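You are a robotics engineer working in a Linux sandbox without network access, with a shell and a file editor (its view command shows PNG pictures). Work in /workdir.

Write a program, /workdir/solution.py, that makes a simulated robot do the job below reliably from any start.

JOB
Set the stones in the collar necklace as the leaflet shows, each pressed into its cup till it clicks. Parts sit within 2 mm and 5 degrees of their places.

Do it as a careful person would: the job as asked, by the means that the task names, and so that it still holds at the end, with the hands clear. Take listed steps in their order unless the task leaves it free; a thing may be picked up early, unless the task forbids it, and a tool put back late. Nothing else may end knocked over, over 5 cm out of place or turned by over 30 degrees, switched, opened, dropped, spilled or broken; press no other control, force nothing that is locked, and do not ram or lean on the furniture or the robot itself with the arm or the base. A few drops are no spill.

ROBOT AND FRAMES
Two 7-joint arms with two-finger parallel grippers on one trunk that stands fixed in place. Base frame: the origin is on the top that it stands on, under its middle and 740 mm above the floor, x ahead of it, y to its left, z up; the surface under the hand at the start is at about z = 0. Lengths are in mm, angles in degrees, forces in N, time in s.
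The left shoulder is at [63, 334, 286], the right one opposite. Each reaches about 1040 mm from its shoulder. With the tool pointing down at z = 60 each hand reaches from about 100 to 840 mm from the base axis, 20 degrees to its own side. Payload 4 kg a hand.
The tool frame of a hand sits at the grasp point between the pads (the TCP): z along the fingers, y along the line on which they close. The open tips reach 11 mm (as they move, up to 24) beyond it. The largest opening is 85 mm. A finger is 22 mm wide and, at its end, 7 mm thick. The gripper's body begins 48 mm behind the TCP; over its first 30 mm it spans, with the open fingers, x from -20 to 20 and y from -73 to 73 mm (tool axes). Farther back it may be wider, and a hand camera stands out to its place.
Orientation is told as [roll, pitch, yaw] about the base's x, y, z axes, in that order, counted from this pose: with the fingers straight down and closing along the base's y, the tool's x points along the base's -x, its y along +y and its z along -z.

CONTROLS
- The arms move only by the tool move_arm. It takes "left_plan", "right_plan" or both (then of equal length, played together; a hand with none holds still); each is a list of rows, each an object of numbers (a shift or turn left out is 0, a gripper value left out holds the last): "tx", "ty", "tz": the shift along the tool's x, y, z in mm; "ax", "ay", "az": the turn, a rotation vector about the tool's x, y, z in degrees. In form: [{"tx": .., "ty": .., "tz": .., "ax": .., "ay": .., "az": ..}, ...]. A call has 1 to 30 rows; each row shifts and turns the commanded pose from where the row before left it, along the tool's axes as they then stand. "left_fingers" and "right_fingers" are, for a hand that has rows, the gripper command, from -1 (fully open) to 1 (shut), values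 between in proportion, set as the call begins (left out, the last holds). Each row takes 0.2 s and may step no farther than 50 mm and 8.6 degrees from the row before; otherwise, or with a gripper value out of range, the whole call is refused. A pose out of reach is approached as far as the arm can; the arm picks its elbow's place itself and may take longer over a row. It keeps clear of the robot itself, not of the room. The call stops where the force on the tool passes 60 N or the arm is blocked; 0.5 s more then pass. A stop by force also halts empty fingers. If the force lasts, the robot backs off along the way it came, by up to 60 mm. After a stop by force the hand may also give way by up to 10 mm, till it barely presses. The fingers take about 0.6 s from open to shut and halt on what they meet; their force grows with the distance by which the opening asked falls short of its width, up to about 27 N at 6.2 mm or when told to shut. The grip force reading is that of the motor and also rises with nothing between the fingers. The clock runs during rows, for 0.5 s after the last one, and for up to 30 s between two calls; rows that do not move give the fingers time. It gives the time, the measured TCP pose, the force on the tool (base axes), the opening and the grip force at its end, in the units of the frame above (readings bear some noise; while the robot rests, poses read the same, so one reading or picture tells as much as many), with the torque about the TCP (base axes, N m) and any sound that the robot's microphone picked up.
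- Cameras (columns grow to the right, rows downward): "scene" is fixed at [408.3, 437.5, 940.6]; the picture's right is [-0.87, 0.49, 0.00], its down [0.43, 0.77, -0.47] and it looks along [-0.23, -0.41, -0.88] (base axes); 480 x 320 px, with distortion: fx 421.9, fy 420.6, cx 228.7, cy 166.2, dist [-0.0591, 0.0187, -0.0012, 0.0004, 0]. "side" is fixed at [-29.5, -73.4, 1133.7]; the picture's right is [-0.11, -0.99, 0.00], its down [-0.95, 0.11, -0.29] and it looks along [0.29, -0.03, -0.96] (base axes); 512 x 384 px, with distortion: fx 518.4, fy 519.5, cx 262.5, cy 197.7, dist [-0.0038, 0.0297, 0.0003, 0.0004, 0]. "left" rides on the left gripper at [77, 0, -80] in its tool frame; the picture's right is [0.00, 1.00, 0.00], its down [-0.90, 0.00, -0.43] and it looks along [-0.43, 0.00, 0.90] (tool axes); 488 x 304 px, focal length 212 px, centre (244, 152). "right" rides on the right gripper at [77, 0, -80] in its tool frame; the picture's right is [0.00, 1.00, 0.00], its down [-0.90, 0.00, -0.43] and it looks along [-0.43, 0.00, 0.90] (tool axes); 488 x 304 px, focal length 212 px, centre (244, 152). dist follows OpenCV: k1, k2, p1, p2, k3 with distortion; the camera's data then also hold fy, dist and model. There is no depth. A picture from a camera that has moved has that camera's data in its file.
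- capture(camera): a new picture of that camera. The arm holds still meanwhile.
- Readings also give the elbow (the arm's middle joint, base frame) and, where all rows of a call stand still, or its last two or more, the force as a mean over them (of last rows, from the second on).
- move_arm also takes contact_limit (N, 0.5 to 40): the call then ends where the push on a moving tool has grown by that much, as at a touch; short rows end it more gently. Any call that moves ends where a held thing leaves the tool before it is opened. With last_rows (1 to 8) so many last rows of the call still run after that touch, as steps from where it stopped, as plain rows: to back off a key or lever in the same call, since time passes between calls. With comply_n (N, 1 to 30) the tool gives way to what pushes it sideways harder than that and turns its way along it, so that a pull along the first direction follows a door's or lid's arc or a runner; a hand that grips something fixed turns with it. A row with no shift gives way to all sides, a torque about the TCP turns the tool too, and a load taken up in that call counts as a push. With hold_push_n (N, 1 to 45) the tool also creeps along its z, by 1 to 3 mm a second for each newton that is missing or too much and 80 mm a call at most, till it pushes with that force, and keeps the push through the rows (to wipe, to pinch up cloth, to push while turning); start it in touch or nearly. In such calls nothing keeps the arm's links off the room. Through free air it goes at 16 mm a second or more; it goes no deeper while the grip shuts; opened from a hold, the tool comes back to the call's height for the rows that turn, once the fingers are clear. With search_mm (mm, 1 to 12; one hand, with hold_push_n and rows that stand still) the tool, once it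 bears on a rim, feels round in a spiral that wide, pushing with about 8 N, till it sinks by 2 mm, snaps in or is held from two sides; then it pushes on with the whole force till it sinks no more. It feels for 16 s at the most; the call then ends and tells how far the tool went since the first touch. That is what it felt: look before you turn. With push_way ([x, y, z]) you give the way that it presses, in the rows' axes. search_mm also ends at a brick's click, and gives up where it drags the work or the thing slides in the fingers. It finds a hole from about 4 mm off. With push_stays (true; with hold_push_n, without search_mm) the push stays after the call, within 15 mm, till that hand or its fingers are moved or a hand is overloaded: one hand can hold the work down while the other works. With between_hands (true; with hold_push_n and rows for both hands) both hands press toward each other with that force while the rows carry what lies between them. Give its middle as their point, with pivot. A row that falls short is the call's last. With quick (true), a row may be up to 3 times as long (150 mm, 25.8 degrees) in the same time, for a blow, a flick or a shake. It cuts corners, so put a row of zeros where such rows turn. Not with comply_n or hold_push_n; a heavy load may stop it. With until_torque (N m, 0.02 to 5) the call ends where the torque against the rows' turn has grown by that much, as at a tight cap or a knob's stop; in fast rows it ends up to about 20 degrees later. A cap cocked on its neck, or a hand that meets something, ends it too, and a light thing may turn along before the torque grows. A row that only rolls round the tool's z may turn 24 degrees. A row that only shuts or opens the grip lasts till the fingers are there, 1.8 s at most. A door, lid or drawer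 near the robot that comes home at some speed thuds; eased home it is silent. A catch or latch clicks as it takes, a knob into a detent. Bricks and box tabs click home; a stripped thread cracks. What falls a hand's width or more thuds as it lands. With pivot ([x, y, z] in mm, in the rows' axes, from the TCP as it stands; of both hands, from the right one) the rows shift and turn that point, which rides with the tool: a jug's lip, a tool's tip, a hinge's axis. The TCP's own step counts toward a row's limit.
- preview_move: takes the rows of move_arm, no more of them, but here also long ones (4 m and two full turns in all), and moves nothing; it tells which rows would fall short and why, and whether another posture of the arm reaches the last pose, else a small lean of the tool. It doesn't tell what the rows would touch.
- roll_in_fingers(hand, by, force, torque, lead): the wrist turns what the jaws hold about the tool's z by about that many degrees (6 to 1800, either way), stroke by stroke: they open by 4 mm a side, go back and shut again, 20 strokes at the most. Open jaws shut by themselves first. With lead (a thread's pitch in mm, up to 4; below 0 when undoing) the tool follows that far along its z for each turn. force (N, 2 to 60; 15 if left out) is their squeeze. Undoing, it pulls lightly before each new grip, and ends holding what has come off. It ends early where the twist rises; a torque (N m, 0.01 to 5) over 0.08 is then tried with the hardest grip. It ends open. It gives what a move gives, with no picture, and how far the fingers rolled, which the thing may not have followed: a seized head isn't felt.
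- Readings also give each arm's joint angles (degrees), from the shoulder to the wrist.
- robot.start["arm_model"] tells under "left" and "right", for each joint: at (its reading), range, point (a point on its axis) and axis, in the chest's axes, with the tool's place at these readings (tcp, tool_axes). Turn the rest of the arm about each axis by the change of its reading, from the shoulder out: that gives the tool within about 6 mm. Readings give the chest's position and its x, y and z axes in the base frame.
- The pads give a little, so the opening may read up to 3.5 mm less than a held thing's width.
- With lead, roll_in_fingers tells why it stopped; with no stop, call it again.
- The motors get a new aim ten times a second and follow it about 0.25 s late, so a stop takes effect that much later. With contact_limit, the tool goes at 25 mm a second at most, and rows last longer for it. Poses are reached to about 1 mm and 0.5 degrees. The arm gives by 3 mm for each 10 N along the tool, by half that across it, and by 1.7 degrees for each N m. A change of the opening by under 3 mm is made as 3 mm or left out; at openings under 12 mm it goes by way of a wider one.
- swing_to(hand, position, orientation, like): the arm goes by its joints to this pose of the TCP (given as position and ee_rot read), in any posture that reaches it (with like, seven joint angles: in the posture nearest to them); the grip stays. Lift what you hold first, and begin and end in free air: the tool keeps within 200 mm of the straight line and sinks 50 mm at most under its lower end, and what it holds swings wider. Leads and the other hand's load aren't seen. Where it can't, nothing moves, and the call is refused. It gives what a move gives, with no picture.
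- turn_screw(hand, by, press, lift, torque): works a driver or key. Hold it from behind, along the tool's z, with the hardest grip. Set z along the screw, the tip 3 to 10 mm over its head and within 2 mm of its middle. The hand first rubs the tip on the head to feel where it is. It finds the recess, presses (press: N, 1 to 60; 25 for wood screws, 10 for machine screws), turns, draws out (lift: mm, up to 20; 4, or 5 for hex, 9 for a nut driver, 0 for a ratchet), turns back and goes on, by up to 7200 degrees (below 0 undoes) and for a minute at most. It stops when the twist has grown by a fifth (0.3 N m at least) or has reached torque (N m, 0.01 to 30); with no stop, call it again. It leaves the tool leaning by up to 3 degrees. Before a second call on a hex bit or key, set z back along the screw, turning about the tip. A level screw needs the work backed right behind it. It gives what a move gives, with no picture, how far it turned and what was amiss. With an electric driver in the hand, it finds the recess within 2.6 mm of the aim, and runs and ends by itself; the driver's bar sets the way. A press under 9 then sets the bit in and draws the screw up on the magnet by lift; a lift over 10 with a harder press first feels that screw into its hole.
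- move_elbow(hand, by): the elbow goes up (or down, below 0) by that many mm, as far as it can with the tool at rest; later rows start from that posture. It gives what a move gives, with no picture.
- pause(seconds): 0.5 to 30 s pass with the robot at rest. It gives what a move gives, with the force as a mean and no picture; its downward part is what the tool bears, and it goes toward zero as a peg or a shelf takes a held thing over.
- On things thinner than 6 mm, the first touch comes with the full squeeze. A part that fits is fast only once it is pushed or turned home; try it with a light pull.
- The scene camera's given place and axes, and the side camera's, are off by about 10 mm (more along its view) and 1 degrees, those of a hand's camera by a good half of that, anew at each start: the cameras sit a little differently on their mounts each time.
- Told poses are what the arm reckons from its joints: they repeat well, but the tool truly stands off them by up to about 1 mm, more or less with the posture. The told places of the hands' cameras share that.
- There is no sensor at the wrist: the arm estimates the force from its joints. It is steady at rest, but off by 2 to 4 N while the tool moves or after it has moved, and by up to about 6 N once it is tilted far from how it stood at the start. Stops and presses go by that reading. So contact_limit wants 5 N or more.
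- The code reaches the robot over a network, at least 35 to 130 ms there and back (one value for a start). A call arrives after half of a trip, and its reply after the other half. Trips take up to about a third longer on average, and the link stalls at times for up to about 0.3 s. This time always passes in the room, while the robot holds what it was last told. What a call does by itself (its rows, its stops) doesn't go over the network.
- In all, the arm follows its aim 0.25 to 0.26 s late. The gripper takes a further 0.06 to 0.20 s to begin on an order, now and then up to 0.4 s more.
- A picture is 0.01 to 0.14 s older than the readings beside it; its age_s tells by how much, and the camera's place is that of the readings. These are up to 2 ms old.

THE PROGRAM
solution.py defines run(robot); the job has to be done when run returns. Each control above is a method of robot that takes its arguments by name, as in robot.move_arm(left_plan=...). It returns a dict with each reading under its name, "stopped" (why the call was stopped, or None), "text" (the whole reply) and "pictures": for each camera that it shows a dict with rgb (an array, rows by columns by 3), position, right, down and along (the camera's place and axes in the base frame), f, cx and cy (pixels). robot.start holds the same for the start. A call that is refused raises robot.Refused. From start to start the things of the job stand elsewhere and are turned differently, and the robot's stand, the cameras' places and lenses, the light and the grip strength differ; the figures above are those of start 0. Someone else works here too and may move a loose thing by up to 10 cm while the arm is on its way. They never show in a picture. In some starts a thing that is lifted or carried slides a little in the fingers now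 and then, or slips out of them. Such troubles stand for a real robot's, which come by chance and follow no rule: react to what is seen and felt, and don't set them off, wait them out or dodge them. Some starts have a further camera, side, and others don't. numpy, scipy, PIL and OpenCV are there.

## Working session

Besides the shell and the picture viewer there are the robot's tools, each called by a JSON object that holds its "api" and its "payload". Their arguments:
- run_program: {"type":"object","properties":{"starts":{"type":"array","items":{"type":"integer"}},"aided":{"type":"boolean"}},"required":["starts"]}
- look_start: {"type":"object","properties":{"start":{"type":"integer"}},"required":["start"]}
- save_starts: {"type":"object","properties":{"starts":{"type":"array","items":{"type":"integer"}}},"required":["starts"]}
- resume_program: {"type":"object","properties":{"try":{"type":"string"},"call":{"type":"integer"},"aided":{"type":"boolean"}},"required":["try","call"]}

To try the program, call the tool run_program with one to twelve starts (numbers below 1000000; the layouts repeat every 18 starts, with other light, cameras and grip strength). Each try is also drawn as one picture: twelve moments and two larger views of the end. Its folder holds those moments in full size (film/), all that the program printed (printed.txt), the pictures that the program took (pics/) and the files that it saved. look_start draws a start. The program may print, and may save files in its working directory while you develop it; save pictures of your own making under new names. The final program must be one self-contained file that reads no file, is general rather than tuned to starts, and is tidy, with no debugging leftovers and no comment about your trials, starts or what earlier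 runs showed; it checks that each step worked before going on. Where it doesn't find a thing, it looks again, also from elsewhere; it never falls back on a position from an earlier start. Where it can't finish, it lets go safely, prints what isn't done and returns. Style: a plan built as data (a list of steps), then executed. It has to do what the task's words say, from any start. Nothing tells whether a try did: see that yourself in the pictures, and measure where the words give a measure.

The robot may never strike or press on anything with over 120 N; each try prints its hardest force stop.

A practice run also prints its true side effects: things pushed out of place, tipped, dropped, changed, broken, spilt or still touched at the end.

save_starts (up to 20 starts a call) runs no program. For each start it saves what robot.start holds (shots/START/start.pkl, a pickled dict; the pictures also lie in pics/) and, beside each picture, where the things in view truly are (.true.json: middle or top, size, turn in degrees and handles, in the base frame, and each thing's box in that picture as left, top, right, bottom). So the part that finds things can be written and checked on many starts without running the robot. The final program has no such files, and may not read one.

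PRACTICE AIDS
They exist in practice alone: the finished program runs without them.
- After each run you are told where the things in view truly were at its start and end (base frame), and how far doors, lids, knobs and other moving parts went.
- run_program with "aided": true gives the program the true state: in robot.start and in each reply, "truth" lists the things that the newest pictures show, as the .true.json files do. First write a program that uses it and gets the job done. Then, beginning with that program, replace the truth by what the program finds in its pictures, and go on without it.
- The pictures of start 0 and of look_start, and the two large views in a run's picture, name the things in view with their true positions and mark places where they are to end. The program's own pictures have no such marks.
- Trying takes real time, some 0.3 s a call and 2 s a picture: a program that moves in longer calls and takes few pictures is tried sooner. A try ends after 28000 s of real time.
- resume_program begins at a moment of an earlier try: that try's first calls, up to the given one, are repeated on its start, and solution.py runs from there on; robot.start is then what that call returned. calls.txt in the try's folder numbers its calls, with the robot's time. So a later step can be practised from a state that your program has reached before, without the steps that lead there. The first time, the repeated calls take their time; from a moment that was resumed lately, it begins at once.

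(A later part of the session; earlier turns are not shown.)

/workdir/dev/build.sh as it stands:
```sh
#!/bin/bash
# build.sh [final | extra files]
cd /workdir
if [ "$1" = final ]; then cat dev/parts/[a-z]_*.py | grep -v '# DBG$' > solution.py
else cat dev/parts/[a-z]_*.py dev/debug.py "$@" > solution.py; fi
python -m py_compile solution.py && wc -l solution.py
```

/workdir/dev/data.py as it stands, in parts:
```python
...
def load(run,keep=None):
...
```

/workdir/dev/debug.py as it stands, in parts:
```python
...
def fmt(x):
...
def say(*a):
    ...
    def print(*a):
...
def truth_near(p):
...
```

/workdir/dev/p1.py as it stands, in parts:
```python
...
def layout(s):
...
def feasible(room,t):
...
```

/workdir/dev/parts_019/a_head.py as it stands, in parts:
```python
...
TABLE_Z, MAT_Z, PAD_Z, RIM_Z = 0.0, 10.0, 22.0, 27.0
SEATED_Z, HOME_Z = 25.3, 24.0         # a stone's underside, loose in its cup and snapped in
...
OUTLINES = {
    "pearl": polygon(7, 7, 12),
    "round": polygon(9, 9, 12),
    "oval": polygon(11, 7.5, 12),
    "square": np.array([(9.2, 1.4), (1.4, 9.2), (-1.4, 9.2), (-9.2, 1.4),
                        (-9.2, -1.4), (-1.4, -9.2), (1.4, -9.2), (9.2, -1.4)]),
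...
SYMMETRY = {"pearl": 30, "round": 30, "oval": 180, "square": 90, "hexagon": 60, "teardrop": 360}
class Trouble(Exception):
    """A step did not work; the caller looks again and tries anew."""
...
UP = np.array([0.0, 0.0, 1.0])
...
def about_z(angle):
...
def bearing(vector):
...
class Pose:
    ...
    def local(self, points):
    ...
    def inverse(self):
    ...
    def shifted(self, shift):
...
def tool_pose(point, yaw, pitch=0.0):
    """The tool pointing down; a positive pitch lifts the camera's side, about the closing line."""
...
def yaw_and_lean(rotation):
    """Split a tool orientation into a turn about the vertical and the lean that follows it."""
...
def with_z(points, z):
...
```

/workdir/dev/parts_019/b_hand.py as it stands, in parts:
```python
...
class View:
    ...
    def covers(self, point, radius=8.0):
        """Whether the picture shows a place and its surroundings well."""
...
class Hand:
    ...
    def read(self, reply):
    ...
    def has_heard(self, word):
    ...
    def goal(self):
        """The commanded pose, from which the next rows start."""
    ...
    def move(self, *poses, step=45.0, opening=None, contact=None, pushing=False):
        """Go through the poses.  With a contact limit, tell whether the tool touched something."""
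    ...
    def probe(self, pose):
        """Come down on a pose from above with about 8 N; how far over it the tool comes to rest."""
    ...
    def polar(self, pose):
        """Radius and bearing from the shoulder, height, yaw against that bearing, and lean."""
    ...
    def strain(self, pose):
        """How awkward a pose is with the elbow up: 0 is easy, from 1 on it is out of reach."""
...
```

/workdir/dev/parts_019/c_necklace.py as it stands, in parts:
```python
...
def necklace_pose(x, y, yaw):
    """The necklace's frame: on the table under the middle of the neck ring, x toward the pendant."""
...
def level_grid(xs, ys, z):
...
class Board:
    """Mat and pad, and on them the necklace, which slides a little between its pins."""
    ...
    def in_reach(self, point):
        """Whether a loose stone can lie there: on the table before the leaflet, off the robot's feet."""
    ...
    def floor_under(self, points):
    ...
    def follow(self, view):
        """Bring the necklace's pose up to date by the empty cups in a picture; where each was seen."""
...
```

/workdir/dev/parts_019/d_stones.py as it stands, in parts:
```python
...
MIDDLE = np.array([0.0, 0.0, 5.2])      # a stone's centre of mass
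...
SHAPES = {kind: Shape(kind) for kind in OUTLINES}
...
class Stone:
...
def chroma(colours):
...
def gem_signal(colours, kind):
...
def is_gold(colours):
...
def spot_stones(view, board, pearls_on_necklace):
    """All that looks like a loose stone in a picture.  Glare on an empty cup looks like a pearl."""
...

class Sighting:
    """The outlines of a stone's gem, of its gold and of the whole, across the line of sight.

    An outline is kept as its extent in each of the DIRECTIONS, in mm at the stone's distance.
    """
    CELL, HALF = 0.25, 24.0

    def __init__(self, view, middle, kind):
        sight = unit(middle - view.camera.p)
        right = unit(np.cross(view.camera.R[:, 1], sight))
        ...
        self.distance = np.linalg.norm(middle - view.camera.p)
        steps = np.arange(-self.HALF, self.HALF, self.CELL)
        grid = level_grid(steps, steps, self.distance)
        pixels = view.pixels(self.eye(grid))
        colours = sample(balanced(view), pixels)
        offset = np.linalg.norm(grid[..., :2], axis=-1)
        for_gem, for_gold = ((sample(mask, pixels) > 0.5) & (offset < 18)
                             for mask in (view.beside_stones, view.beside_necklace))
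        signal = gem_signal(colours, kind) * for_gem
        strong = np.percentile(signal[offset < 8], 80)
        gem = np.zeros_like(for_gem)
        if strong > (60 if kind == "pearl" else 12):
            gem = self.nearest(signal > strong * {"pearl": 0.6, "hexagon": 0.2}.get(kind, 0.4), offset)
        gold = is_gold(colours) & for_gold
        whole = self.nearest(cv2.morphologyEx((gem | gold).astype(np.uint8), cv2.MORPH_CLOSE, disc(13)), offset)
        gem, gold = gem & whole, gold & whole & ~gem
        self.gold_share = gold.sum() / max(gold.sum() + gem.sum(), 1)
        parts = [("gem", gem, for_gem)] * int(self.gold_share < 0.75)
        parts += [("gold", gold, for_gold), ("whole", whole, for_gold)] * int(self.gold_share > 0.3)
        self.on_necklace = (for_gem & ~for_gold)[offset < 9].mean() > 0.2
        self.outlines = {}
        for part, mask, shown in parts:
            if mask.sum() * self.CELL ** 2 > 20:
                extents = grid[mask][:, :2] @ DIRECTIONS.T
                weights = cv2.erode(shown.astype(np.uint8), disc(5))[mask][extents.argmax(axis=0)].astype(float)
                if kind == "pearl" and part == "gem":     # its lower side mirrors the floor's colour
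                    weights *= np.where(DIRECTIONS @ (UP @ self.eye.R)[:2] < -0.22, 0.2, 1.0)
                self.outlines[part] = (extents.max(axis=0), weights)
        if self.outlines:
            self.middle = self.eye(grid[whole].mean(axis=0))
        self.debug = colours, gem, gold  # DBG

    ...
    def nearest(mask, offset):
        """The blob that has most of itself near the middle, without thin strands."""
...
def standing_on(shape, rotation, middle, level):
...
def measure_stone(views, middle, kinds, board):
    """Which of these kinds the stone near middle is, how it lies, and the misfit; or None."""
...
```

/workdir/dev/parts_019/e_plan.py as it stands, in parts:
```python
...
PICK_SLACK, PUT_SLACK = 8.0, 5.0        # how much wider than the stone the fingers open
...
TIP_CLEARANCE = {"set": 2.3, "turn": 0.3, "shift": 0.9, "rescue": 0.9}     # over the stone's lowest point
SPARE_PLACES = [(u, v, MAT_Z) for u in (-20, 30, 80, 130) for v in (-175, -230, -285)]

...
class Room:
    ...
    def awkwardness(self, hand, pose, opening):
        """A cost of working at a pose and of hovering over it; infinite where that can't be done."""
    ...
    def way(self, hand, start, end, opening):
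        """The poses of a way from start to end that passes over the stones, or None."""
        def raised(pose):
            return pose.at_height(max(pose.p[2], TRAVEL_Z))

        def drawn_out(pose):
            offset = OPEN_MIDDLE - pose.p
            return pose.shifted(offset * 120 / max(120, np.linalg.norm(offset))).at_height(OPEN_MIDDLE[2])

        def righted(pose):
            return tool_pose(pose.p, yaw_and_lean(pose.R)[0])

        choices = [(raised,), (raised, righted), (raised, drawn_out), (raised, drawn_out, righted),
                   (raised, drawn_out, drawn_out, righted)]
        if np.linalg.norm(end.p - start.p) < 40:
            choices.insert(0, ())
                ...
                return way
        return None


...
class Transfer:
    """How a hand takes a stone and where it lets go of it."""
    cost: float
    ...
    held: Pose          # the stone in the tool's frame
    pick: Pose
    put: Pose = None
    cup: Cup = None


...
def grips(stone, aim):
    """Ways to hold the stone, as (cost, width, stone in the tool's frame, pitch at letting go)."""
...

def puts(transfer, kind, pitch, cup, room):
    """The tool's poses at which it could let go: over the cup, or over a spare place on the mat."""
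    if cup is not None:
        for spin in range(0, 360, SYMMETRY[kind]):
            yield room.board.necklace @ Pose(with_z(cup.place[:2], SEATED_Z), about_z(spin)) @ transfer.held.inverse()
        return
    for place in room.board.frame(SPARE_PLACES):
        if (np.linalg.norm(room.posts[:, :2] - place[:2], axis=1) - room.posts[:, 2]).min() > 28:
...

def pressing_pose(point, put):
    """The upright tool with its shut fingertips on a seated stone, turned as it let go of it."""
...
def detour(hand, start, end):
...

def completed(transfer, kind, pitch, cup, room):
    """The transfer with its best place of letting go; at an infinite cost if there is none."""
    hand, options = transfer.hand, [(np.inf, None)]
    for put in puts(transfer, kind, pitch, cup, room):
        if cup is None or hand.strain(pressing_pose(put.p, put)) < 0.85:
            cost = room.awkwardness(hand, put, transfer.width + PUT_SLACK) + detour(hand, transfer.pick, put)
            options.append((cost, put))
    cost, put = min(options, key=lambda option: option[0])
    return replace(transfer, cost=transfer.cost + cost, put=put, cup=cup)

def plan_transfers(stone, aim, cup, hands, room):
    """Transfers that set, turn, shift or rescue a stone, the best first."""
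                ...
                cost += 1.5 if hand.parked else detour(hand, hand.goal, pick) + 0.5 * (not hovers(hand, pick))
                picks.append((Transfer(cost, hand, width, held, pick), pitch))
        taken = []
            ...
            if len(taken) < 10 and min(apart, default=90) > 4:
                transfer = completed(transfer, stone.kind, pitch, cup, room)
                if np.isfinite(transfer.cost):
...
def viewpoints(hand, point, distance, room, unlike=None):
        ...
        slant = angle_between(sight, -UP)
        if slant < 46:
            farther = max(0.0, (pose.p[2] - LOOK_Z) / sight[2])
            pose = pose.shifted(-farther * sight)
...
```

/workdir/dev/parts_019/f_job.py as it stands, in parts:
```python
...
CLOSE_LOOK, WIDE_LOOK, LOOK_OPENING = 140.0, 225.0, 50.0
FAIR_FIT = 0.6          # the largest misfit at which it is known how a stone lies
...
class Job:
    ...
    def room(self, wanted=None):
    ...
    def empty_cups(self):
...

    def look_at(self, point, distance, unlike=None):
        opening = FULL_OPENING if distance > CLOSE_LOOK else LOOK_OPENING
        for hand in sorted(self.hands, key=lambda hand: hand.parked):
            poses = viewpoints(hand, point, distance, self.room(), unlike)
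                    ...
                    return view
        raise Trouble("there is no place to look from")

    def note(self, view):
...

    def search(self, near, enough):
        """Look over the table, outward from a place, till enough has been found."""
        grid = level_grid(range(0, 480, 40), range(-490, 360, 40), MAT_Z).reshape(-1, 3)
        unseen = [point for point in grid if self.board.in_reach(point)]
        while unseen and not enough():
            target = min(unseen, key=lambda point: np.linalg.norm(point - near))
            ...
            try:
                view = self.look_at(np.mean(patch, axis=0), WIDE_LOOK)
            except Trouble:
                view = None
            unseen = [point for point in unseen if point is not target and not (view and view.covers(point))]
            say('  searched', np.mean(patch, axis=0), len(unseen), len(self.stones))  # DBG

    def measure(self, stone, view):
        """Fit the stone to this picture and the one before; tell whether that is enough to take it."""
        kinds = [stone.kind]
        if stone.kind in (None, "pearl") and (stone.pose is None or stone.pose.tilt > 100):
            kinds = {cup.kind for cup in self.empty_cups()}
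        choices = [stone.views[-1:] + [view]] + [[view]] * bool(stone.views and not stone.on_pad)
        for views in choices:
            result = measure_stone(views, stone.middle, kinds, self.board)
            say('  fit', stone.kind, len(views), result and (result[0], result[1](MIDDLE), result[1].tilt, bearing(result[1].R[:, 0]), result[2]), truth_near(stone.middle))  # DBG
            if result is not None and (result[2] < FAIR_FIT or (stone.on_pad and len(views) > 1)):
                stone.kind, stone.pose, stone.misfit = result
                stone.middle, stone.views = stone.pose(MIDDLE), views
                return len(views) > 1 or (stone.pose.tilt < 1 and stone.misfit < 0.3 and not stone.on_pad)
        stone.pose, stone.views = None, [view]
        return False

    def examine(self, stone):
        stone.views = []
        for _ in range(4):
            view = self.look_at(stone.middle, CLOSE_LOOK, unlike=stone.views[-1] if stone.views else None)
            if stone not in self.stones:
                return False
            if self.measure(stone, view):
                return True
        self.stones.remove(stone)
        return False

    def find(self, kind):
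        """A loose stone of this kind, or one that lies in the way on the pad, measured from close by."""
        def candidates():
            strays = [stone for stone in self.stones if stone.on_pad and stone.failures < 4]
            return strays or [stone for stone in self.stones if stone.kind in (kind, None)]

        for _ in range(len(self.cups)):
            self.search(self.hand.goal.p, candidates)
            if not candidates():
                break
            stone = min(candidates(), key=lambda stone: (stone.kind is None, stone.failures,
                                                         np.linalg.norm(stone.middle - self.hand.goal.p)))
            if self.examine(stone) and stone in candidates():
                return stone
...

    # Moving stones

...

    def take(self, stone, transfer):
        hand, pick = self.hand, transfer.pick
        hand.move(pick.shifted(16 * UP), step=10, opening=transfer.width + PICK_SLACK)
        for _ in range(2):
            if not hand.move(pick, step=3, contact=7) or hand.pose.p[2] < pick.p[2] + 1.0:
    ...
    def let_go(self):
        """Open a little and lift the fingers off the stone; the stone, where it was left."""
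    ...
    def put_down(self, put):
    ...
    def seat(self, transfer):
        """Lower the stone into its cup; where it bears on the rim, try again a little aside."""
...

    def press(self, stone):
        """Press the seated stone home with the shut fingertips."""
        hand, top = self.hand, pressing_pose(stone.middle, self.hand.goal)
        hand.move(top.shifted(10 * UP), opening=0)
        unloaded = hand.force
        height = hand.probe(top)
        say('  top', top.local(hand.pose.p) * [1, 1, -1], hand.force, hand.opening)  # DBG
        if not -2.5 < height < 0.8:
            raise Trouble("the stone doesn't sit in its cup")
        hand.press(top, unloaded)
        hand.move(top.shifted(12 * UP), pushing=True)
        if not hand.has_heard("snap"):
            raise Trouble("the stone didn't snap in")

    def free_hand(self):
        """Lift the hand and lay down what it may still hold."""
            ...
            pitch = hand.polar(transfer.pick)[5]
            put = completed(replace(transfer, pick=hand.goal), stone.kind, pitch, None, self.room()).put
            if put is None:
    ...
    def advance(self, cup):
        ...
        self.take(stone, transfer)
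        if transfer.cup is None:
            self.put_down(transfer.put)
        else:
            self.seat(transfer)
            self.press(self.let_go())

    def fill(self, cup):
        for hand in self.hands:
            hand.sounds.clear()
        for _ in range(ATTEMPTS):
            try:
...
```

```bash
cd /workdir; w(){ awk -v a=$2 -v b=$3 '{n=substr($1,2)+0} n>=a && n<=b' runs/019_start$1/dbg.txt | cut -c1-260; echo; }; w 8 583 606 | head -24; cat runs/019_start8/printed.txt | tail -5; python - <<'E'
import glob,json,numpy as np
P=[]
for f in glob.glob('/workdir/shots/*/pics/*.true.json'):
    for t in json.load(open(f))['things']:
        if 'stone' in t['name']: P.append(tuple(t['centre'][:2]))
P=np.array(sorted(set(P))); print(P.min(0),P.max(0)); print(P[P[:,0]<110].tolist()); print(P[abs(P[:,1]+118)>380].tolist())
E
```

```text
#590   searched [10.0 300.0 10.0] 231 11
#593   searched [128.9 270.0 10.0] 195 12
#593    no way [538.5 87.6 136.5 145.9 -0.00 15.0 -0.00] [682.3 101.1 66.0 125.0 0.00 0.00 0.00]
#593    no way [538.5 87.6 136.5 145.9 -0.00 15.0 -0.00] [704.2 98.6 66.0 127.5 -0.00 15.0 0.00]
#593    no way [538.5 87.6 136.5 145.9 -0.00 15.0 -0.00] [648.0 100.4 66.0 145.8 0.00 15.0 -0.00]
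#593    no way [538.5 87.6 136.5 145.9 -0.00 15.0 -0.00] [671.7 102.4 66.0 123.7 -0.00 15.0 0.00]
#593    no way [538.5 87.6 136.5 145.9 -0.00 15.0 -0.00] [706.6 102.0 66.0 104.1 0.00 0.00 0.00]
#593 PRINT Step 2, pearl: there is no place to look from; trying again.
#594    no way [538.5 87.6 136.5 145.9 -0.00 15.0 -0.00] [682.3 101.1 66.0 125.0 0.00 0.00 0.00]
#594    no way [538.5 87.6 136.5 145.9 -0.00 15.0 -0.00] [704.2 98.6 66.0 127.5 -0.00 15.0 0.00]
#594    no way [538.5 87.6 136.5 145.9 -0.00 15.0 -0.00] [648.0 100.4 66.0 145.8 0.00 15.0 -0.00]
#594    no way [538.5 87.6 136.5 145.9 -0.00 15.0 -0.00] [671.7 102.4 66.0 123.7 -0.00 15.0 0.00]
#594    no way [538.5 87.6 136.5 145.9 -0.00 15.0 -0.00] [706.6 102.0 66.0 104.1 0.00 0.00 0.00]
#594 PRINT Step 2, pearl: there is no place to look from; trying again.
#595    no way [538.5 87.6 136.5 145.9 -0.00 15.0 -0.00] [682.3 101.1 66.0 125.0 0.00 0.00 0.00]
#595    no way [538.5 87.6 136.5 145.9 -0.00 15.0 -0.00] [704.2 98.6 66.0 127.5 -0.00 15.0 0.00]
#595    no way [538.5 87.6 136.5 145.9 -0.00 15.0 -0.00] [648.0 100.4 66.0 145.8 0.00 15.0 -0.00]
#595    no way [538.5 87.6 136.5 145.9 -0.00 15.0 -0.00] [671.7 102.4 66.0 123.7 -0.00 15.0 0.00]
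#595    no way [538.5 87.6 136.5 145.9 -0.00 15.0 -0.00] [706.6 102.0 66.0 104.1 0.00 0.00 0.00]
#595 PRINT Step 2, pearl: there is no place to look from; trying again.
#596    no way [538.5 87.6 136.5 145.9 -0.00 15.0 -0.00] [682.3 101.1 66.0 125.0 0.00 0.00 0.00]
#596    no way [538.5 87.6 136.5 145.9 -0.00 15.0 -0.00] [704.2 98.6 66.0 127.5 -0.00 15.0 0.00]
#596    no way [538.5 87.6 136.5 145.9 -0.00 15.0 -0.00] [648.0 100.4 66.0 145.8 0.00 15.0 -0.00]
#596    no way [538.5 87.6 136.5 145.9 -0.00 15.0 -0.00] [671.7 102.4 66.0 123.7 -0.00 15.0 0.00]
Stopped: a pearl stone couldn't be set.
Not done: step 2 pearl, step 3 round, step 3 round, step 3 round, step 4 oval, step 4 oval, step 4 oval, step 4 oval, step 5 square, step 5 square, step 6 teardrop, step 6 hexagon.
[  13. -429.] [337. 298.]
[[13.0, -241.0], [47.0, -245.0], [81.0, -256.0], [87.0, 123.0], [88.0, -247.0], [88.0, -232.0], [89.0, 52.0], [94.0, -232.0], [94.0, 49.0], [99.0, -249.0], [106.0, -249.0], [107.0, -241.0], [107.0, -223.0]]
[[143.0, 291.0], [163.0, 273.0], [178.0, 277.0], [179.0, 272.0], [188.0, 272.0], [191.0, 264.0], [192.0, 298.0], [193.0, 272.0], [196.0, 271.0], [196.0, 274.0], [222.0, 283.0], [228.0, 292.0], [245.0, 276.0], [248.0, 274.0], [258.0, 273.0], [259.0, 272.0], [279.0, 297.0], [283.0, 273.0], [293.0, 268.0], [306.0, 275.0], [323.0, 263.0], [323.0, 285.0], [335.0, 269.0]]
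```

```bash
cd /workdir/dev; python - <<'E'
p='parts/d_stones.py'; s=open(p).read()
old=s[s.index("        signal = gem_signal(colours, kind) * for_gem\n"):s.index("        gold = is_gold(colours) & for_gold")]
new='''        gem = self.nearest(gem_mask(colours, kind, for_gem, offset), offset)
'''
s=s.replace(old,new)
s=s.replace('''class Sighting:
''','''def gem_mask(colours, kind, shown, offset):
    """Where a gem shows in a patch of a picture; offset is the distance from the patch's middle."""
    signal = gem_signal(colours, kind) * shown
    if kind != "pearl":
        strong = np.percentile(signal[offset < 8], 80)
        return (signal > strong * (0.2 if kind == "hexagon" else 0.4)) & (strong > 12)
    mask = signal > max(0.4 * np.percentile(signal[offset < 8], 90), 45)
    grey_floor = (signal > 0.5 * colours[..., 1]) & (offset > 13)
    if grey_floor.mean() > 0.01:
        blue = chroma(colours)[1]
        mask &= (blue < np.median(blue[grey_floor]) - 0.05) | (signal > 1.5 * np.median(signal[grey_floor]))
    return mask


class Sighting:
''')
s=s.replace('''                self.outlines[part] = (extents.max(axis=0), weights)
''','''                if weights.mean() > 0.25:
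                    self.outlines[part] = (extents.max(axis=0), weights)
''')
open(p,'w').write(s)
E
R="019_start0 019_start1 019_start2 019_start3 019_start8 019_start9 019_start13 019_start15 013_start4 013_start6 013_start7"; python t7.py new.txt $R; python t7s.py old.txt new.txt; python t5.py
```

```text
old.txt 214 none []
 wrong [('start0', '105', '1', '0.0', '90', '0.04'), ('start8', '221', '1', '90.0', '0', '0.00'), ('start8', '229', '2', '90.0', '0', '0.15'), ('start15', '135', '1', '180.0', '90', '0.24'), ('start15', '151', '1', '90.0', '0', '0.00'), ('start15', '154', '2', '90.0', '0', '0.13'), ('start15', '173', '1', '90.0', '0', '0.00'), ('start15', '176', '2', '90.0', '0', '0.14'), ('start15', '201', '1', '90.0', '0', '0.00'), ('start15', '204', '1', '90.0', '0', '0.00'), ('start15', '204', '2', '90.0', '0', '0.00'), ('start15', '222', '1', '90.0', '0', '0.00'), ('start15', '237', '1', '90.0', '0', '0.00')]
  0 1 91 mean [-0.13 -0.05] sd [0.74 0.48] cost [0.05 0.08 0.35]
  0 2 47 mean [-0.11 -0.1 ] sd [0.81 0.49] cost [0.05 0.08 0.27]
  90 1 32 mean [0.46 0.61] sd [0.54 1.3 ] cost [0.19 0.68 0.77]
  90 2 27 mean [0.57 0.18] sd [0.61 0.85] cost [0.36 0.53 0.76]
  180 1 2 mean [ 0.71 -0.34] sd [0.14 0.04] cost [0.09 0.11 0.11]
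  180 2 2 mean [ 0.93 -0.51] sd [0.08 0.12] cost [0.14 0.17 0.18]
new.txt 214 none []
 wrong [('start0', '82', '1', '0.0', '90', '0.03'), ('start15', '135', '1', '180.0', '90', '0.24')]
  0 1 91 mean [-0.09 -0.09] sd [0.74 0.48] cost [0.06 0.1  0.19]
  0 2 47 mean [-0.06 -0.12] sd [0.82 0.5 ] cost [0.06 0.1  0.14]
  90 1 39 mean [0.39 0.17] sd [0.51 0.66] cost [0.17 0.29 0.48]
  90 2 31 mean [0.44 0.13] sd [0.5  0.58] cost [0.17 0.26 0.33]
  180 1 2 mean [ 0.71 -0.34] sd [0.14 0.04] cost [0.09 0.11 0.11]
  180 2 2 mean [ 0.93 -0.51] sd [0.08 0.12] cost [0.14 0.17 0.18]
```

View /workdir/dev/a.png

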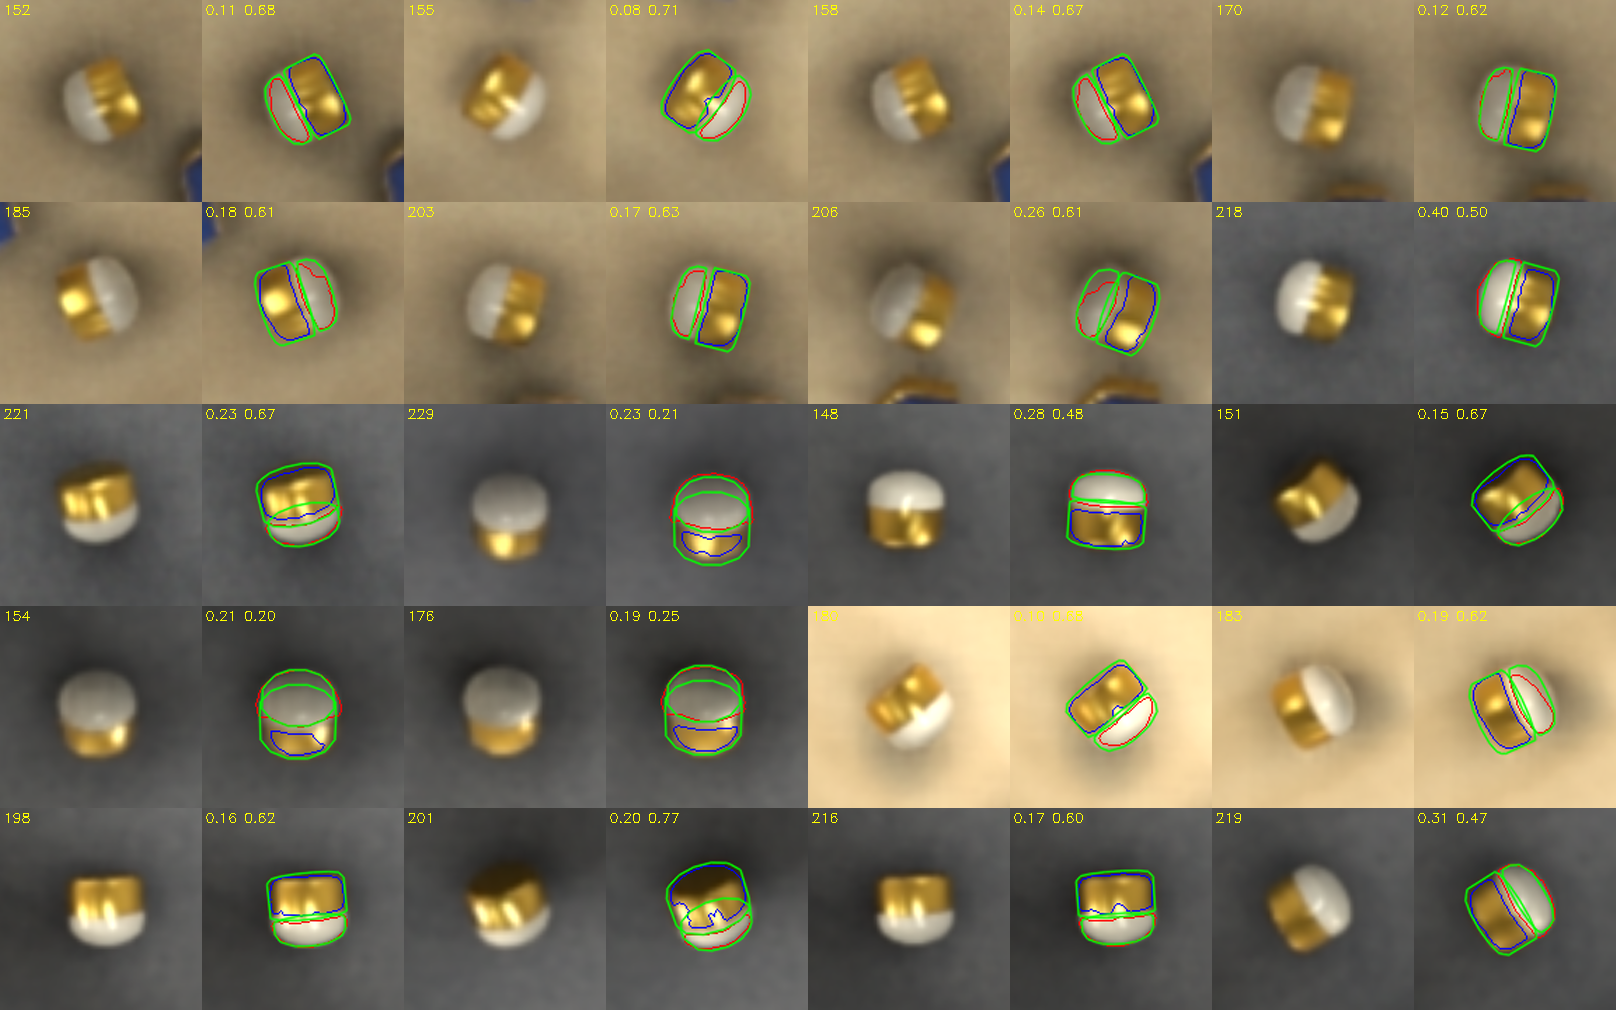

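```bash
cd /workdir/dev; cat > t8.py <<'E'
# replay fits of all tilted stones with an offset first guess and all kinds
from vis import *
import sys,time
runs=sys.argv[2:]; out=open(sys.argv[1],'w'); rng=np.random.default_rng(0)
K={k[:4]:k for k in OUTLINES}
for r in runs:
    L=[l for l in open(f'../runs/{r}/dbg.txt') if ' fit ' in l and 'T:' in l]
    items={}
    for l in L:
        m=re.search(r'T:(\w+) (\[.*?\]) y(\S+) t(\S+)',l)
        if float(m.group(4))>20: items[int(l.split()[0][1:])]=(K[m.group(1)],np.array(eval(m.group(2)),float),float(m.group(3)),float(m.group(4)))
    if r=='019_start15': items={k:v for k,v in items.items() if k<225}
    prev=None
    for v in sorted(load(r,lambda e:e['tag'] in items),key=lambda v:v.tag):
        kind,P,y,t=items[v.tag]; b=v.board; b.follow(v); b.mask(v)
        if not v.covers(P): continue
        seen=[s for s in spot_stones(v,b,True) if np.linalg.norm((s.middle-P)[:2])<14]
        if not seen: print(r,v.tag,0,t,'NONE',kind,file=out); continue
        s=seen[0]
        for vs in [[v]]+([[prev[0],v]] if prev and np.linalg.norm(prev[1]-P)<1.5 else []):
            res=measure_stone(vs,s.middle,set(OUTLINES) if s.kind in (None,'pearl') else [s.kind],b)
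            if res is None: print(r,v.tag,len(vs),t,'NONE',kind,file=out); continue
            k,pose,c=res; e=pose([0,0,6])-P
            print(r,v.tag,len(vs),t,round(pose.tilt),*(f'{x:.2f}' for x in (e[0],e[1],c)),v.side,P[2],kind,k,s.kind,'BAD'*int(k!=kind or abs(pose.tilt-t)>12 or np.linalg.norm(e[:2])>2.2 or c>0.45),file=out,flush=True)
        prev=(v,P)
E
R="019_start0 019_start1 019_start2 019_start3 019_start8 019_start9 019_start13 019_start15 013_start1 013_start13 013_start4 013_start6 013_start7"; time python t8.py new8.txt $R; wc -l new8.txt; grep -E "BAD|NONE" new8.txt
```

```text
102 new8.txt
019_start2 385 1 90.0 90 -0.10 0.15 0.75 left 18.0 square oval None BAD
019_start2 385 2 90.0 90 -0.29 0.83 0.52 left 18.0 square square None BAD
019_start8 229 1 90.0 90 0.18 3.07 0.22 left 17.0 pearl pearl pearl BAD
019_start13 252 1 90.0 90 0.02 -0.96 0.57 left 19.0 round round round BAD
019_start13 252 2 90.0 90 0.29 -0.63 0.53 left 19.0 round round round BAD
019_start15 135 1 180.0 90 3.53 -3.05 0.25 right 6.0 pearl pearl None BAD
013_start4 121 1 90.0 90 1.36 0.84 0.49 right 7.0 pearl pearl pearl BAD
013_start6 1175 1 45.0 90 0.88 -0.83 0.77 left 11.0 hexagon hexagon hexagon BAD
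013_start6 1178 1 45.0 90 1.90 0.08 1.13 left 11.0 hexagon hexagon hexagon BAD
013_start6 1185 1 45.0 0 -1.06 -1.90 0.76 right 11.0 hexagon hexagon hexagon BAD
real	0m29.075s
user	0m39.670s
sys	0m0.514s
```

```bash
cd /workdir/dev; python - <<'E'
p='parts/f_job.py'; s=open(p).read()
def rep(a,b):
    global s
    assert s.count(a)==1,(s.count(a),a); s=s.replace(a,b)
rep('''    def search(self, near, enough):
        """Look over the table, outward from a place, till enough has been found."""
        grid = level_grid(range(0, 480, 40), range(-490, 360, 40), MAT_Z).reshape(-1, 3)
        unseen = [point for point in grid if self.board.in_reach(point)]
        while''','''    def search(self, near, enough, unseen=None):
        """Look over the table, outward from a place, till enough has been found; what is left unseen."""
        if unseen is None:
            grid = level_grid(range(0, 480, 40), range(-490, 360, 40), MAT_Z).reshape(-1, 3)
            unseen = [point for point in grid if self.board.in_reach(point)]
        while''')
rep('''len(unseen), len(self.stones))  # DBG
''','''len(unseen), len(self.stones))  # DBG
        return unseen
''')
old=s[s.index("    def measure(self, stone, view):"):s.index("    # Moving stones")]
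new='''    def measure(self, stone, view):
        """Fit the stone to this picture and those before; tell whether that is enough to take it."""
        kinds = {cup.kind for cup in self.empty_cups()} if stone.kind in (None, "pearl") else [stone.kind]
        for views in (stone.views[-2:] + [view], stone.views[-1:] + [view], [view])[max(0, 2 - len(stone.views)):]:
            result = measure_stone(views, stone.middle, kinds, self.board)
            say('  fit', stone.kind, len(views), result and (result[0], result[1](MIDDLE), result[1].tilt, bearing(result[1].R[:, 0]), result[2]), truth_near(stone.middle))  # DBG
            if result is not None and (result[2] < FAIR_FIT or (stone.on_pad and len(views) > 1)):
                kind, stone.pose, stone.misfit = result
                stone.middle, stone.views = stone.pose(MIDDLE), views
                plain = stone.pose.tilt < 1 and stone.misfit < 0.3 and not stone.on_pad
                if plain or len(views) > 1:
                    stone.kind = kind
                return plain or len(views) > 1
        stone.pose, stone.views = None, [view]
        return False

    def examine(self, stone):
        """Look at a stone from close by till it is known how it lies; forget it if that fails."""
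        stone.views = []
        for _ in range(4):
            view = self.look_at(stone.middle, CLOSE_LOOK, unlike=stone.views[-1] if stone.views else None)
            if view is None or stone not in self.stones:
                break
            if self.measure(stone, view):
                return True
        self.stones = [other for other in self.stones if other is not stone]
        return False

    def find(self, kind):
        """A loose stone of this kind, or one that lies in the way on the pad, measured from close by."""
        def candidates():
            strays = [stone for stone in self.stones if stone.on_pad and stone.failures < 4]
            return strays or [stone for stone in self.stones if stone.kind in (kind, None)]

        unseen = None
        for _ in range(2 * len(self.cups)):
            unseen = self.search(self.hand.goal.p, candidates, unseen)
            if not candidates():
                break
            stone = min(candidates(), key=lambda stone: (stone.kind is None, stone.failures,
                                                         np.linalg.norm(stone.middle - self.hand.goal.p)))
            if self.examine(stone) and stone in candidates():
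                return stone
        raise Trouble(f"no loose {kind} stone was found")

'''
s=s.replace(old,new)
rep('''    def look_at(self, point, distance, unlike=None):
''','''    def look_at(self, point, distance, unlike=None):
        """Take and note a picture of a place; None if there is nowhere to look from."""
''')
rep('''        raise Trouble("there is no place to look from")
''','''        return None
''')
rep('''            try:
                view = self.look_at(np.mean(patch, axis=0), WIDE_LOOK)
            except Trouble:
                view = None
''','''            view = self.look_at(np.mean(patch, axis=0), WIDE_LOOK)
''')
rep('''    def take(self, stone, transfer):
        hand, pick = self.hand, transfer.pick
        hand.move(pick.shifted(16 * UP), step=10, opening=transfer.width + PICK_SLACK)
''','''    def take(self, stone, transfer, slack=PICK_SLACK):
        hand, pick = self.hand, transfer.pick
        hand.move(pick.shifted(16 * UP), step=10, opening=transfer.width + slack)
''')
rep('''        if transfer.cup is None:
            self.put_down(transfer.put)
        else:
            self.seat(transfer)
            self.press(self.let_go())
''','''        if transfer.cup is None:
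            self.put_down(transfer.put)
            return
        self.seat(transfer)
        seated = self.hand.goal
        stone = self.let_go()
        if not self.press(stone):
            self.take(stone, replace(transfer, pick=seated.shifted(0.5 * UP), cup=None), PUT_SLACK)
            raise Trouble("the stone didn't snap in and was taken out")
''')
old=s[s.index("    def press(self, stone):"):s.index("    def free_hand(self):")]
new='''    def press(self, stone):
        """Press the stone with the shut fingertips, if it sits low in its cup; whether it snapped in."""
        hand, top = self.hand, pressing_pose(stone.middle, self.hand.goal)
        hand.move(top.shifted(10 * UP), opening=0)
        unloaded = hand.force
        height = hand.probe(top)
        say('  top', top.local(hand.pose.p) * [1, 1, -1], hand.force, hand.opening)  # DBG
        if -2.5 < height < 1.0:
            hand.press(top, unloaded)
        hand.move(top.shifted(12 * UP), pushing=True)
        return hand.has_heard("snap")

'''
s=s.replace(old,new)
open(p,'w').write(s)

p='parts/e_plan.py'; s=open(p).read()
rep('''def completed(transfer, kind, pitch, cup, room):
    """The transfer with its best place of letting go; at an infinite cost if there is none."""
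    hand, options = transfer.hand, [(np.inf, None)]
    for put in puts(transfer, kind, pitch, cup, room):
        if cup is None or hand.strain(pressing_pose(put.p, put)) < 0.85:
            cost = room.awkwardness(hand, put, transfer.width + PUT_SLACK) + detour(hand, transfer.pick, put)
            options.append((cost, put))
''','''def sequel_cost(transfer, put, room):
    """How awkward the next step is: pressing, turning a stone off its side, or a grip the other way round."""
    hand, stone = transfer.hand, put @ transfer.held
    if transfer.cup is not None:
        return 0.0 if hand.strain(pressing_pose(put.p, put)) < 0.85 else np.inf
    yaw, pitch = (bearing(stone.R[:, 2]), -20) if 45 < stone.tilt < 135 else (yaw_and_lean(put.R)[0], 0)
    return min(room.awkwardness(hand, tool_pose(with_z(stone.p[:2], MAT_Z + 32), yaw + 180, pitch), 25), 4.0)


def completed(transfer, kind, pitch, room):
    """The transfer with its best place of letting go; at an infinite cost if there is none."""
    hand, options = transfer.hand, [(np.inf, None)]
    for put in puts(transfer, kind, pitch, room):
        cost = room.awkwardness(hand, put, transfer.width + PUT_SLACK)
        if np.isfinite(cost):
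            options.append((cost + detour(hand, transfer.pick, put) + sequel_cost(transfer, put, room), put))
''')
rep("return replace(transfer, cost=transfer.cost + cost, put=put, cup=cup)","return replace(transfer, cost=transfer.cost + cost, put=put)")
rep('''def puts(transfer, kind, pitch, cup, room):
    """The tool's poses at which it could let go: over the cup, or over a spare place on the mat."""
    if cup is not None:
        for spin in range(0, 360, SYMMETRY[kind]):
            yield room.board.necklace @ Pose(with_z(cup.place[:2], SEATED_Z), about_z(spin)) @ transfer.held.inverse()
        return
''','''def puts(transfer, kind, pitch, room):
    """The tool's poses at which it could let go: over the cup, or over a spare place on the mat."""
    if transfer.cup is not None:
        for spin in range(0, 360, SYMMETRY[kind]):
            seated = Pose(with_z(transfer.cup.place[:2], SEATED_Z), about_z(spin))
            yield room.board.necklace @ seated @ transfer.held.inverse()
        return
''')
rep('''    pick: Pose
    put: Pose = None
    cup: Cup = None
''','''    pick: Pose
    cup: Cup            # None if it goes to a spare place
    put: Pose = None
''')
rep("Transfer(cost, hand, width, held, pick), pitch","Transfer(cost, hand, width, held, pick, cup), pitch")
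rep("completed(transfer, stone.kind, pitch, cup, room)","completed(transfer, stone.kind, pitch, room)")
open(p,'w').write(s)
p='parts/f_job.py'; s=open(p).read()
rep("completed(replace(transfer, pick=hand.goal), stone.kind, pitch, None, self.room()).put","completed(replace(transfer, pick=hand.goal, cup=None), stone.kind, pitch, self.room()).put")
open(p,'w').write(s)
E
cat > p3.py <<'E'
# simulate chains of transfers for tilted stones in all yaws at given places
from p1 import *
def chain(s,kind,P,tilt,yaw,verbose=False):
    job=Job(Rb); job.board=Board(necklace_pose(351.5 if s in(0,5,12,15) else 401.5,-118,180),job.cups)
    for h in job.hands: h.parked=True
    job.stones=[x for x in layout(s) if np.linalg.norm(x.middle[:2]-P[:2])>22]
    rest=[r for (t,_),r in SHAPES[kind].rests.items() if t==tilt][0]
    pose=standing_on(SHAPES[kind],about_z(yaw)@rest,P,float(job.board.floor_under(P)))
    cup=[c for c in job.cups if c.kind==kind][-1]; hist=[]
    for i in range(7):
        st=Stone(kind,pose(MIDDLE),pose); job.stones.append(st); T=None
        for aim in (['turn'] if st.pose.tilt>12 else ['set'])+["shift","rescue"]:
            T=[t for t in plan_transfers(st,aim,cup if aim=='set' else None,job.hands,job.room(st))][:4]
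            T=[t for t in T if feasible(job.room(st),t)=='.....']
            if T: break
        if not T: return hist+['FAIL']
        t=T[0]; hist.append(f'{aim}:{t.hand.side[0]}{t.cost:.0f}')
        if aim=='set': return hist
        job.stones.remove(st); q=t.put@t.held
        R=q.R if q.tilt>35 else about_z(bearing(q.R[:,0]))
        pose=standing_on(SHAPES[kind],R,q(MIDDLE),MAT_Z)
    return hist+['LOOP']
if __name__=='__main__':
  for s,kind,P,tilt in eval(sys.argv[1]):
    for yaw in range(0,360,int(sys.argv[2])):
        t0=time.time(); print(s,kind,P,tilt,yaw,*chain(s,kind,np.array([*P,10.]),tilt,yaw),f'{time.time()-t0:.0f}s',flush=True)
E
(python p3.py "[(8,'pearl',(196,271),90),(15,'pearl',(272,167),90)]" 45 > o1.txt &  python p3.py "[(15,'pearl',(130,92),180),(8,'teardrop',(230,-428),0),(8,'oval',(130,-240),90)]" 60 > o2.txt; wait); cat o1.txt o2.txt
```

```text
8 pearl (196, 271) 90 0 turn:r5 set:r3 1s
8 pearl (196, 271) 90 45 turn:r6 set:r3 1s
8 pearl (196, 271) 90 90 rescue:r2 turn:r5 set:r3 4s
8 pearl (196, 271) 90 135 rescue:r2 turn:r5 set:r3 3s
8 pearl (196, 271) 90 180 shift:r2 turn:r5 set:r3 3s
8 pearl (196, 271) 90 225 turn:r5 set:r3 1s
8 pearl (196, 271) 90 270 rescue:r2 turn:r4 set:r3 4s
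8 pearl (196, 271) 90 315 rescue:r2 turn:r4 set:r3 4s
15 pearl (272, 167) 90 0 turn:r5 set:l3 1s
15 pearl (272, 167) 90 45 turn:r5 set:r3 1s
15 pearl (272, 167) 90 90 turn:r5 set:r3 1s
15 pearl (272, 167) 90 135 turn:r5 set:r3 1s
15 pearl (272, 167) 90 180 turn:r5 set:r3 2s
15 pearl (272, 167) 90 225 turn:r6 set:r3 1s
15 pearl (272, 167) 90 270 turn:r6 set:l3 2s
15 pearl (272, 167) 90 315 turn:r5 set:l3 2s
15 pearl (130, 92) 180 0 turn:r7 turn:r5 set:l3 2s
15 pearl (130, 92) 180 60 turn:r7 turn:r5 set:l3 2s
15 pearl (130, 92) 180 120 turn:r7 turn:r5 set:l3 2s
15 pearl (130, 92) 180 180 turn:r7 turn:r5 set:l3 2s
15 pearl (130, 92) 180 240 turn:r7 turn:r5 set:l3 2s
15 pearl (130, 92) 180 300 turn:r7 turn:r5 set:l3 2s
8 teardrop (230, -428) 0 0 set:r7 0s
8 teardrop (230, -428) 0 60 set:l6 0s
8 teardrop (230, -428) 0 120 set:r6 0s
8 teardrop (230, -428) 0 180 set:r6 0s
8 teardrop (230, -428) 0 240 set:l6 0s
8 teardrop (230, -428) 0 300 set:l7 0s
8 oval (130, -240) 90 0 turn:l4 set:l3 1s
8 oval (130, -240) 90 60 turn:l4 set:r3 1s
8 oval (130, -240) 90 120 turn:l6 set:l3 1s
8 oval (130, -240) 90 180 shift:l2 turn:l5 set:l3 2s
8 oval (130, -240) 90 240 shift:l3 turn:l4 set:l3 2s
8 oval (130, -240) 90 300 shift:l3 turn:r4 set:r3 2s
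```

```bash
cd /workdir/dev; cat > p4.py <<'E'
from p1 import *
s=15
job=Job(Rb); job.board=Board(necklace_pose(351.5,-118,180),job.cups)
for h in job.hands: h.parked=True
vs=load('019_start15',lambda e:e['tag'] in (216,219)); b=vs[0].board
for v in vs: b.follow(v); b.mask(v)
k,pose,c=measure_stone(vs,np.array([272,167,17.]),['pearl'],b); print(pose.R,c)
job.stones=[x for x in layout(s) if x.kind!='pearl']
for x in job.stones: x.pose=None
print([(x.kind,fmt(x.middle)) for x in job.stones])
st=Stone('pearl',pose(MIDDLE),pose); job.stones+=[st,Stone('pearl',np.array([371,61,17.]))]
G=list(grips(st,'turn')); print(len(G))
room=job.room(st)
for h in job.hands:
    print(h.side,sorted({(round(h.polar(st.pose@held.inverse())[3]),round(h.polar(st.pose@held.inverse())[5]),round(last),round(room.awkwardness(h,st.pose@held.inverse(),w+8),1)) for c,w,held,last in G},key=lambda x:x[3])[:8])
print([(t.hand.side,t.cost) for t in plan_transfers(st,'turn',None,job.hands,room)])
E
python p4.py
```

```text
[[ 0.22  0.84 -0.5 ]
 [-0.13 -0.48 -0.87]
 [-0.97  0.26  0.  ]] 0.240625901139292
[('round', '[107.0 -241.0 5.20]'), ('round', '[13.0 -241.0 5.20]'), ('round', '[183.0 -429.0 15.2]'), ('oval', '[157.0 196.0 15.2]'), ('square', '[280.0 111.0 15.2]'), ('oval', '[237.0 -377.0 15.2]'), ('oval', '[237.0 -429.0 15.2]'), ('square', '[230.0 184.0 15.2]'), ('oval', '[183.0 -377.0 15.2]'), ('hexagon', '[269.0 228.0 15.2]'), ('teardrop', '[238.0 -273.0 15.2]')]
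36
left [(100, -25, 37, 0.0), (100, -20, 42, 0.0), (100, -15, 47, 0.0), (100, -15, 60, 0.0), (99, -15, 47, 0.0), (100, -10, 52, 0.2), (100, -10, 65, 0.2), (99, -10, 52, 0.2)]
right [(173, 47, -15, inf), (173, 70, -5, inf), (173, 52, -10, inf), (173, 57, -5, inf), (353, -10, 52, inf), (353, -25, 37, inf), (173, 27, -35, inf), (353, -5, 57, inf)]
[]
```

```bash
cd /workdir/dev; sed -i 's/for v in (-175, -230, -285)\]/for v in (-285, -230, -175, 175, 230, 285)]/' parts/e_plan.py; cat >> p4.py <<'E'
t0=time.time(); T=plan_transfers(st,'shift',None,job.hands,room); print([(t.hand.side,round(t.cost,1),fmt(t.put.p)) for t in T[:3]],time.time()-t0)
E
python p4.py | tail -2; grep -n "def viewpoints" -A18 parts/e_plan.py | head -3
```

```text
[('left', np.float64(5.06950974926449)), ('left', np.float64(5.612336534044126)), ('left', np.float64(6.457715372240784)), ('left', np.float64(7.1161793720586815)), ('left', np.float64(7.164637454151802)), ('left', np.float64(8.028608206868327))]
[('right', np.float64(1.6), '[272.8 167.8 36.1]'), ('right', np.float64(1.8), '[275.9 169.5 36.8]'), ('right', np.float64(1.8), '[269.8 166.0 36.8]')] 2.1924259662628174
248:def viewpoints(hand, point, distance, room, unlike=None):
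249-    """Tool poses from which the camera sees a point from about that far, the best first."""
250-    options = []
```

```bash
cd /workdir/dev; python - <<'E'
p='parts/e_plan.py'; s=open(p).read()
a='''        if slant < 46:
'''
b='''        if slant < 46 and np.hypot(*(pose.p - hand.shoulder)[:2]) > 200:
'''
assert a in s; s=s.replace(a,b); open(p,'w').write(s)
E
./build.sh
```

```text
1721 solution.py
```

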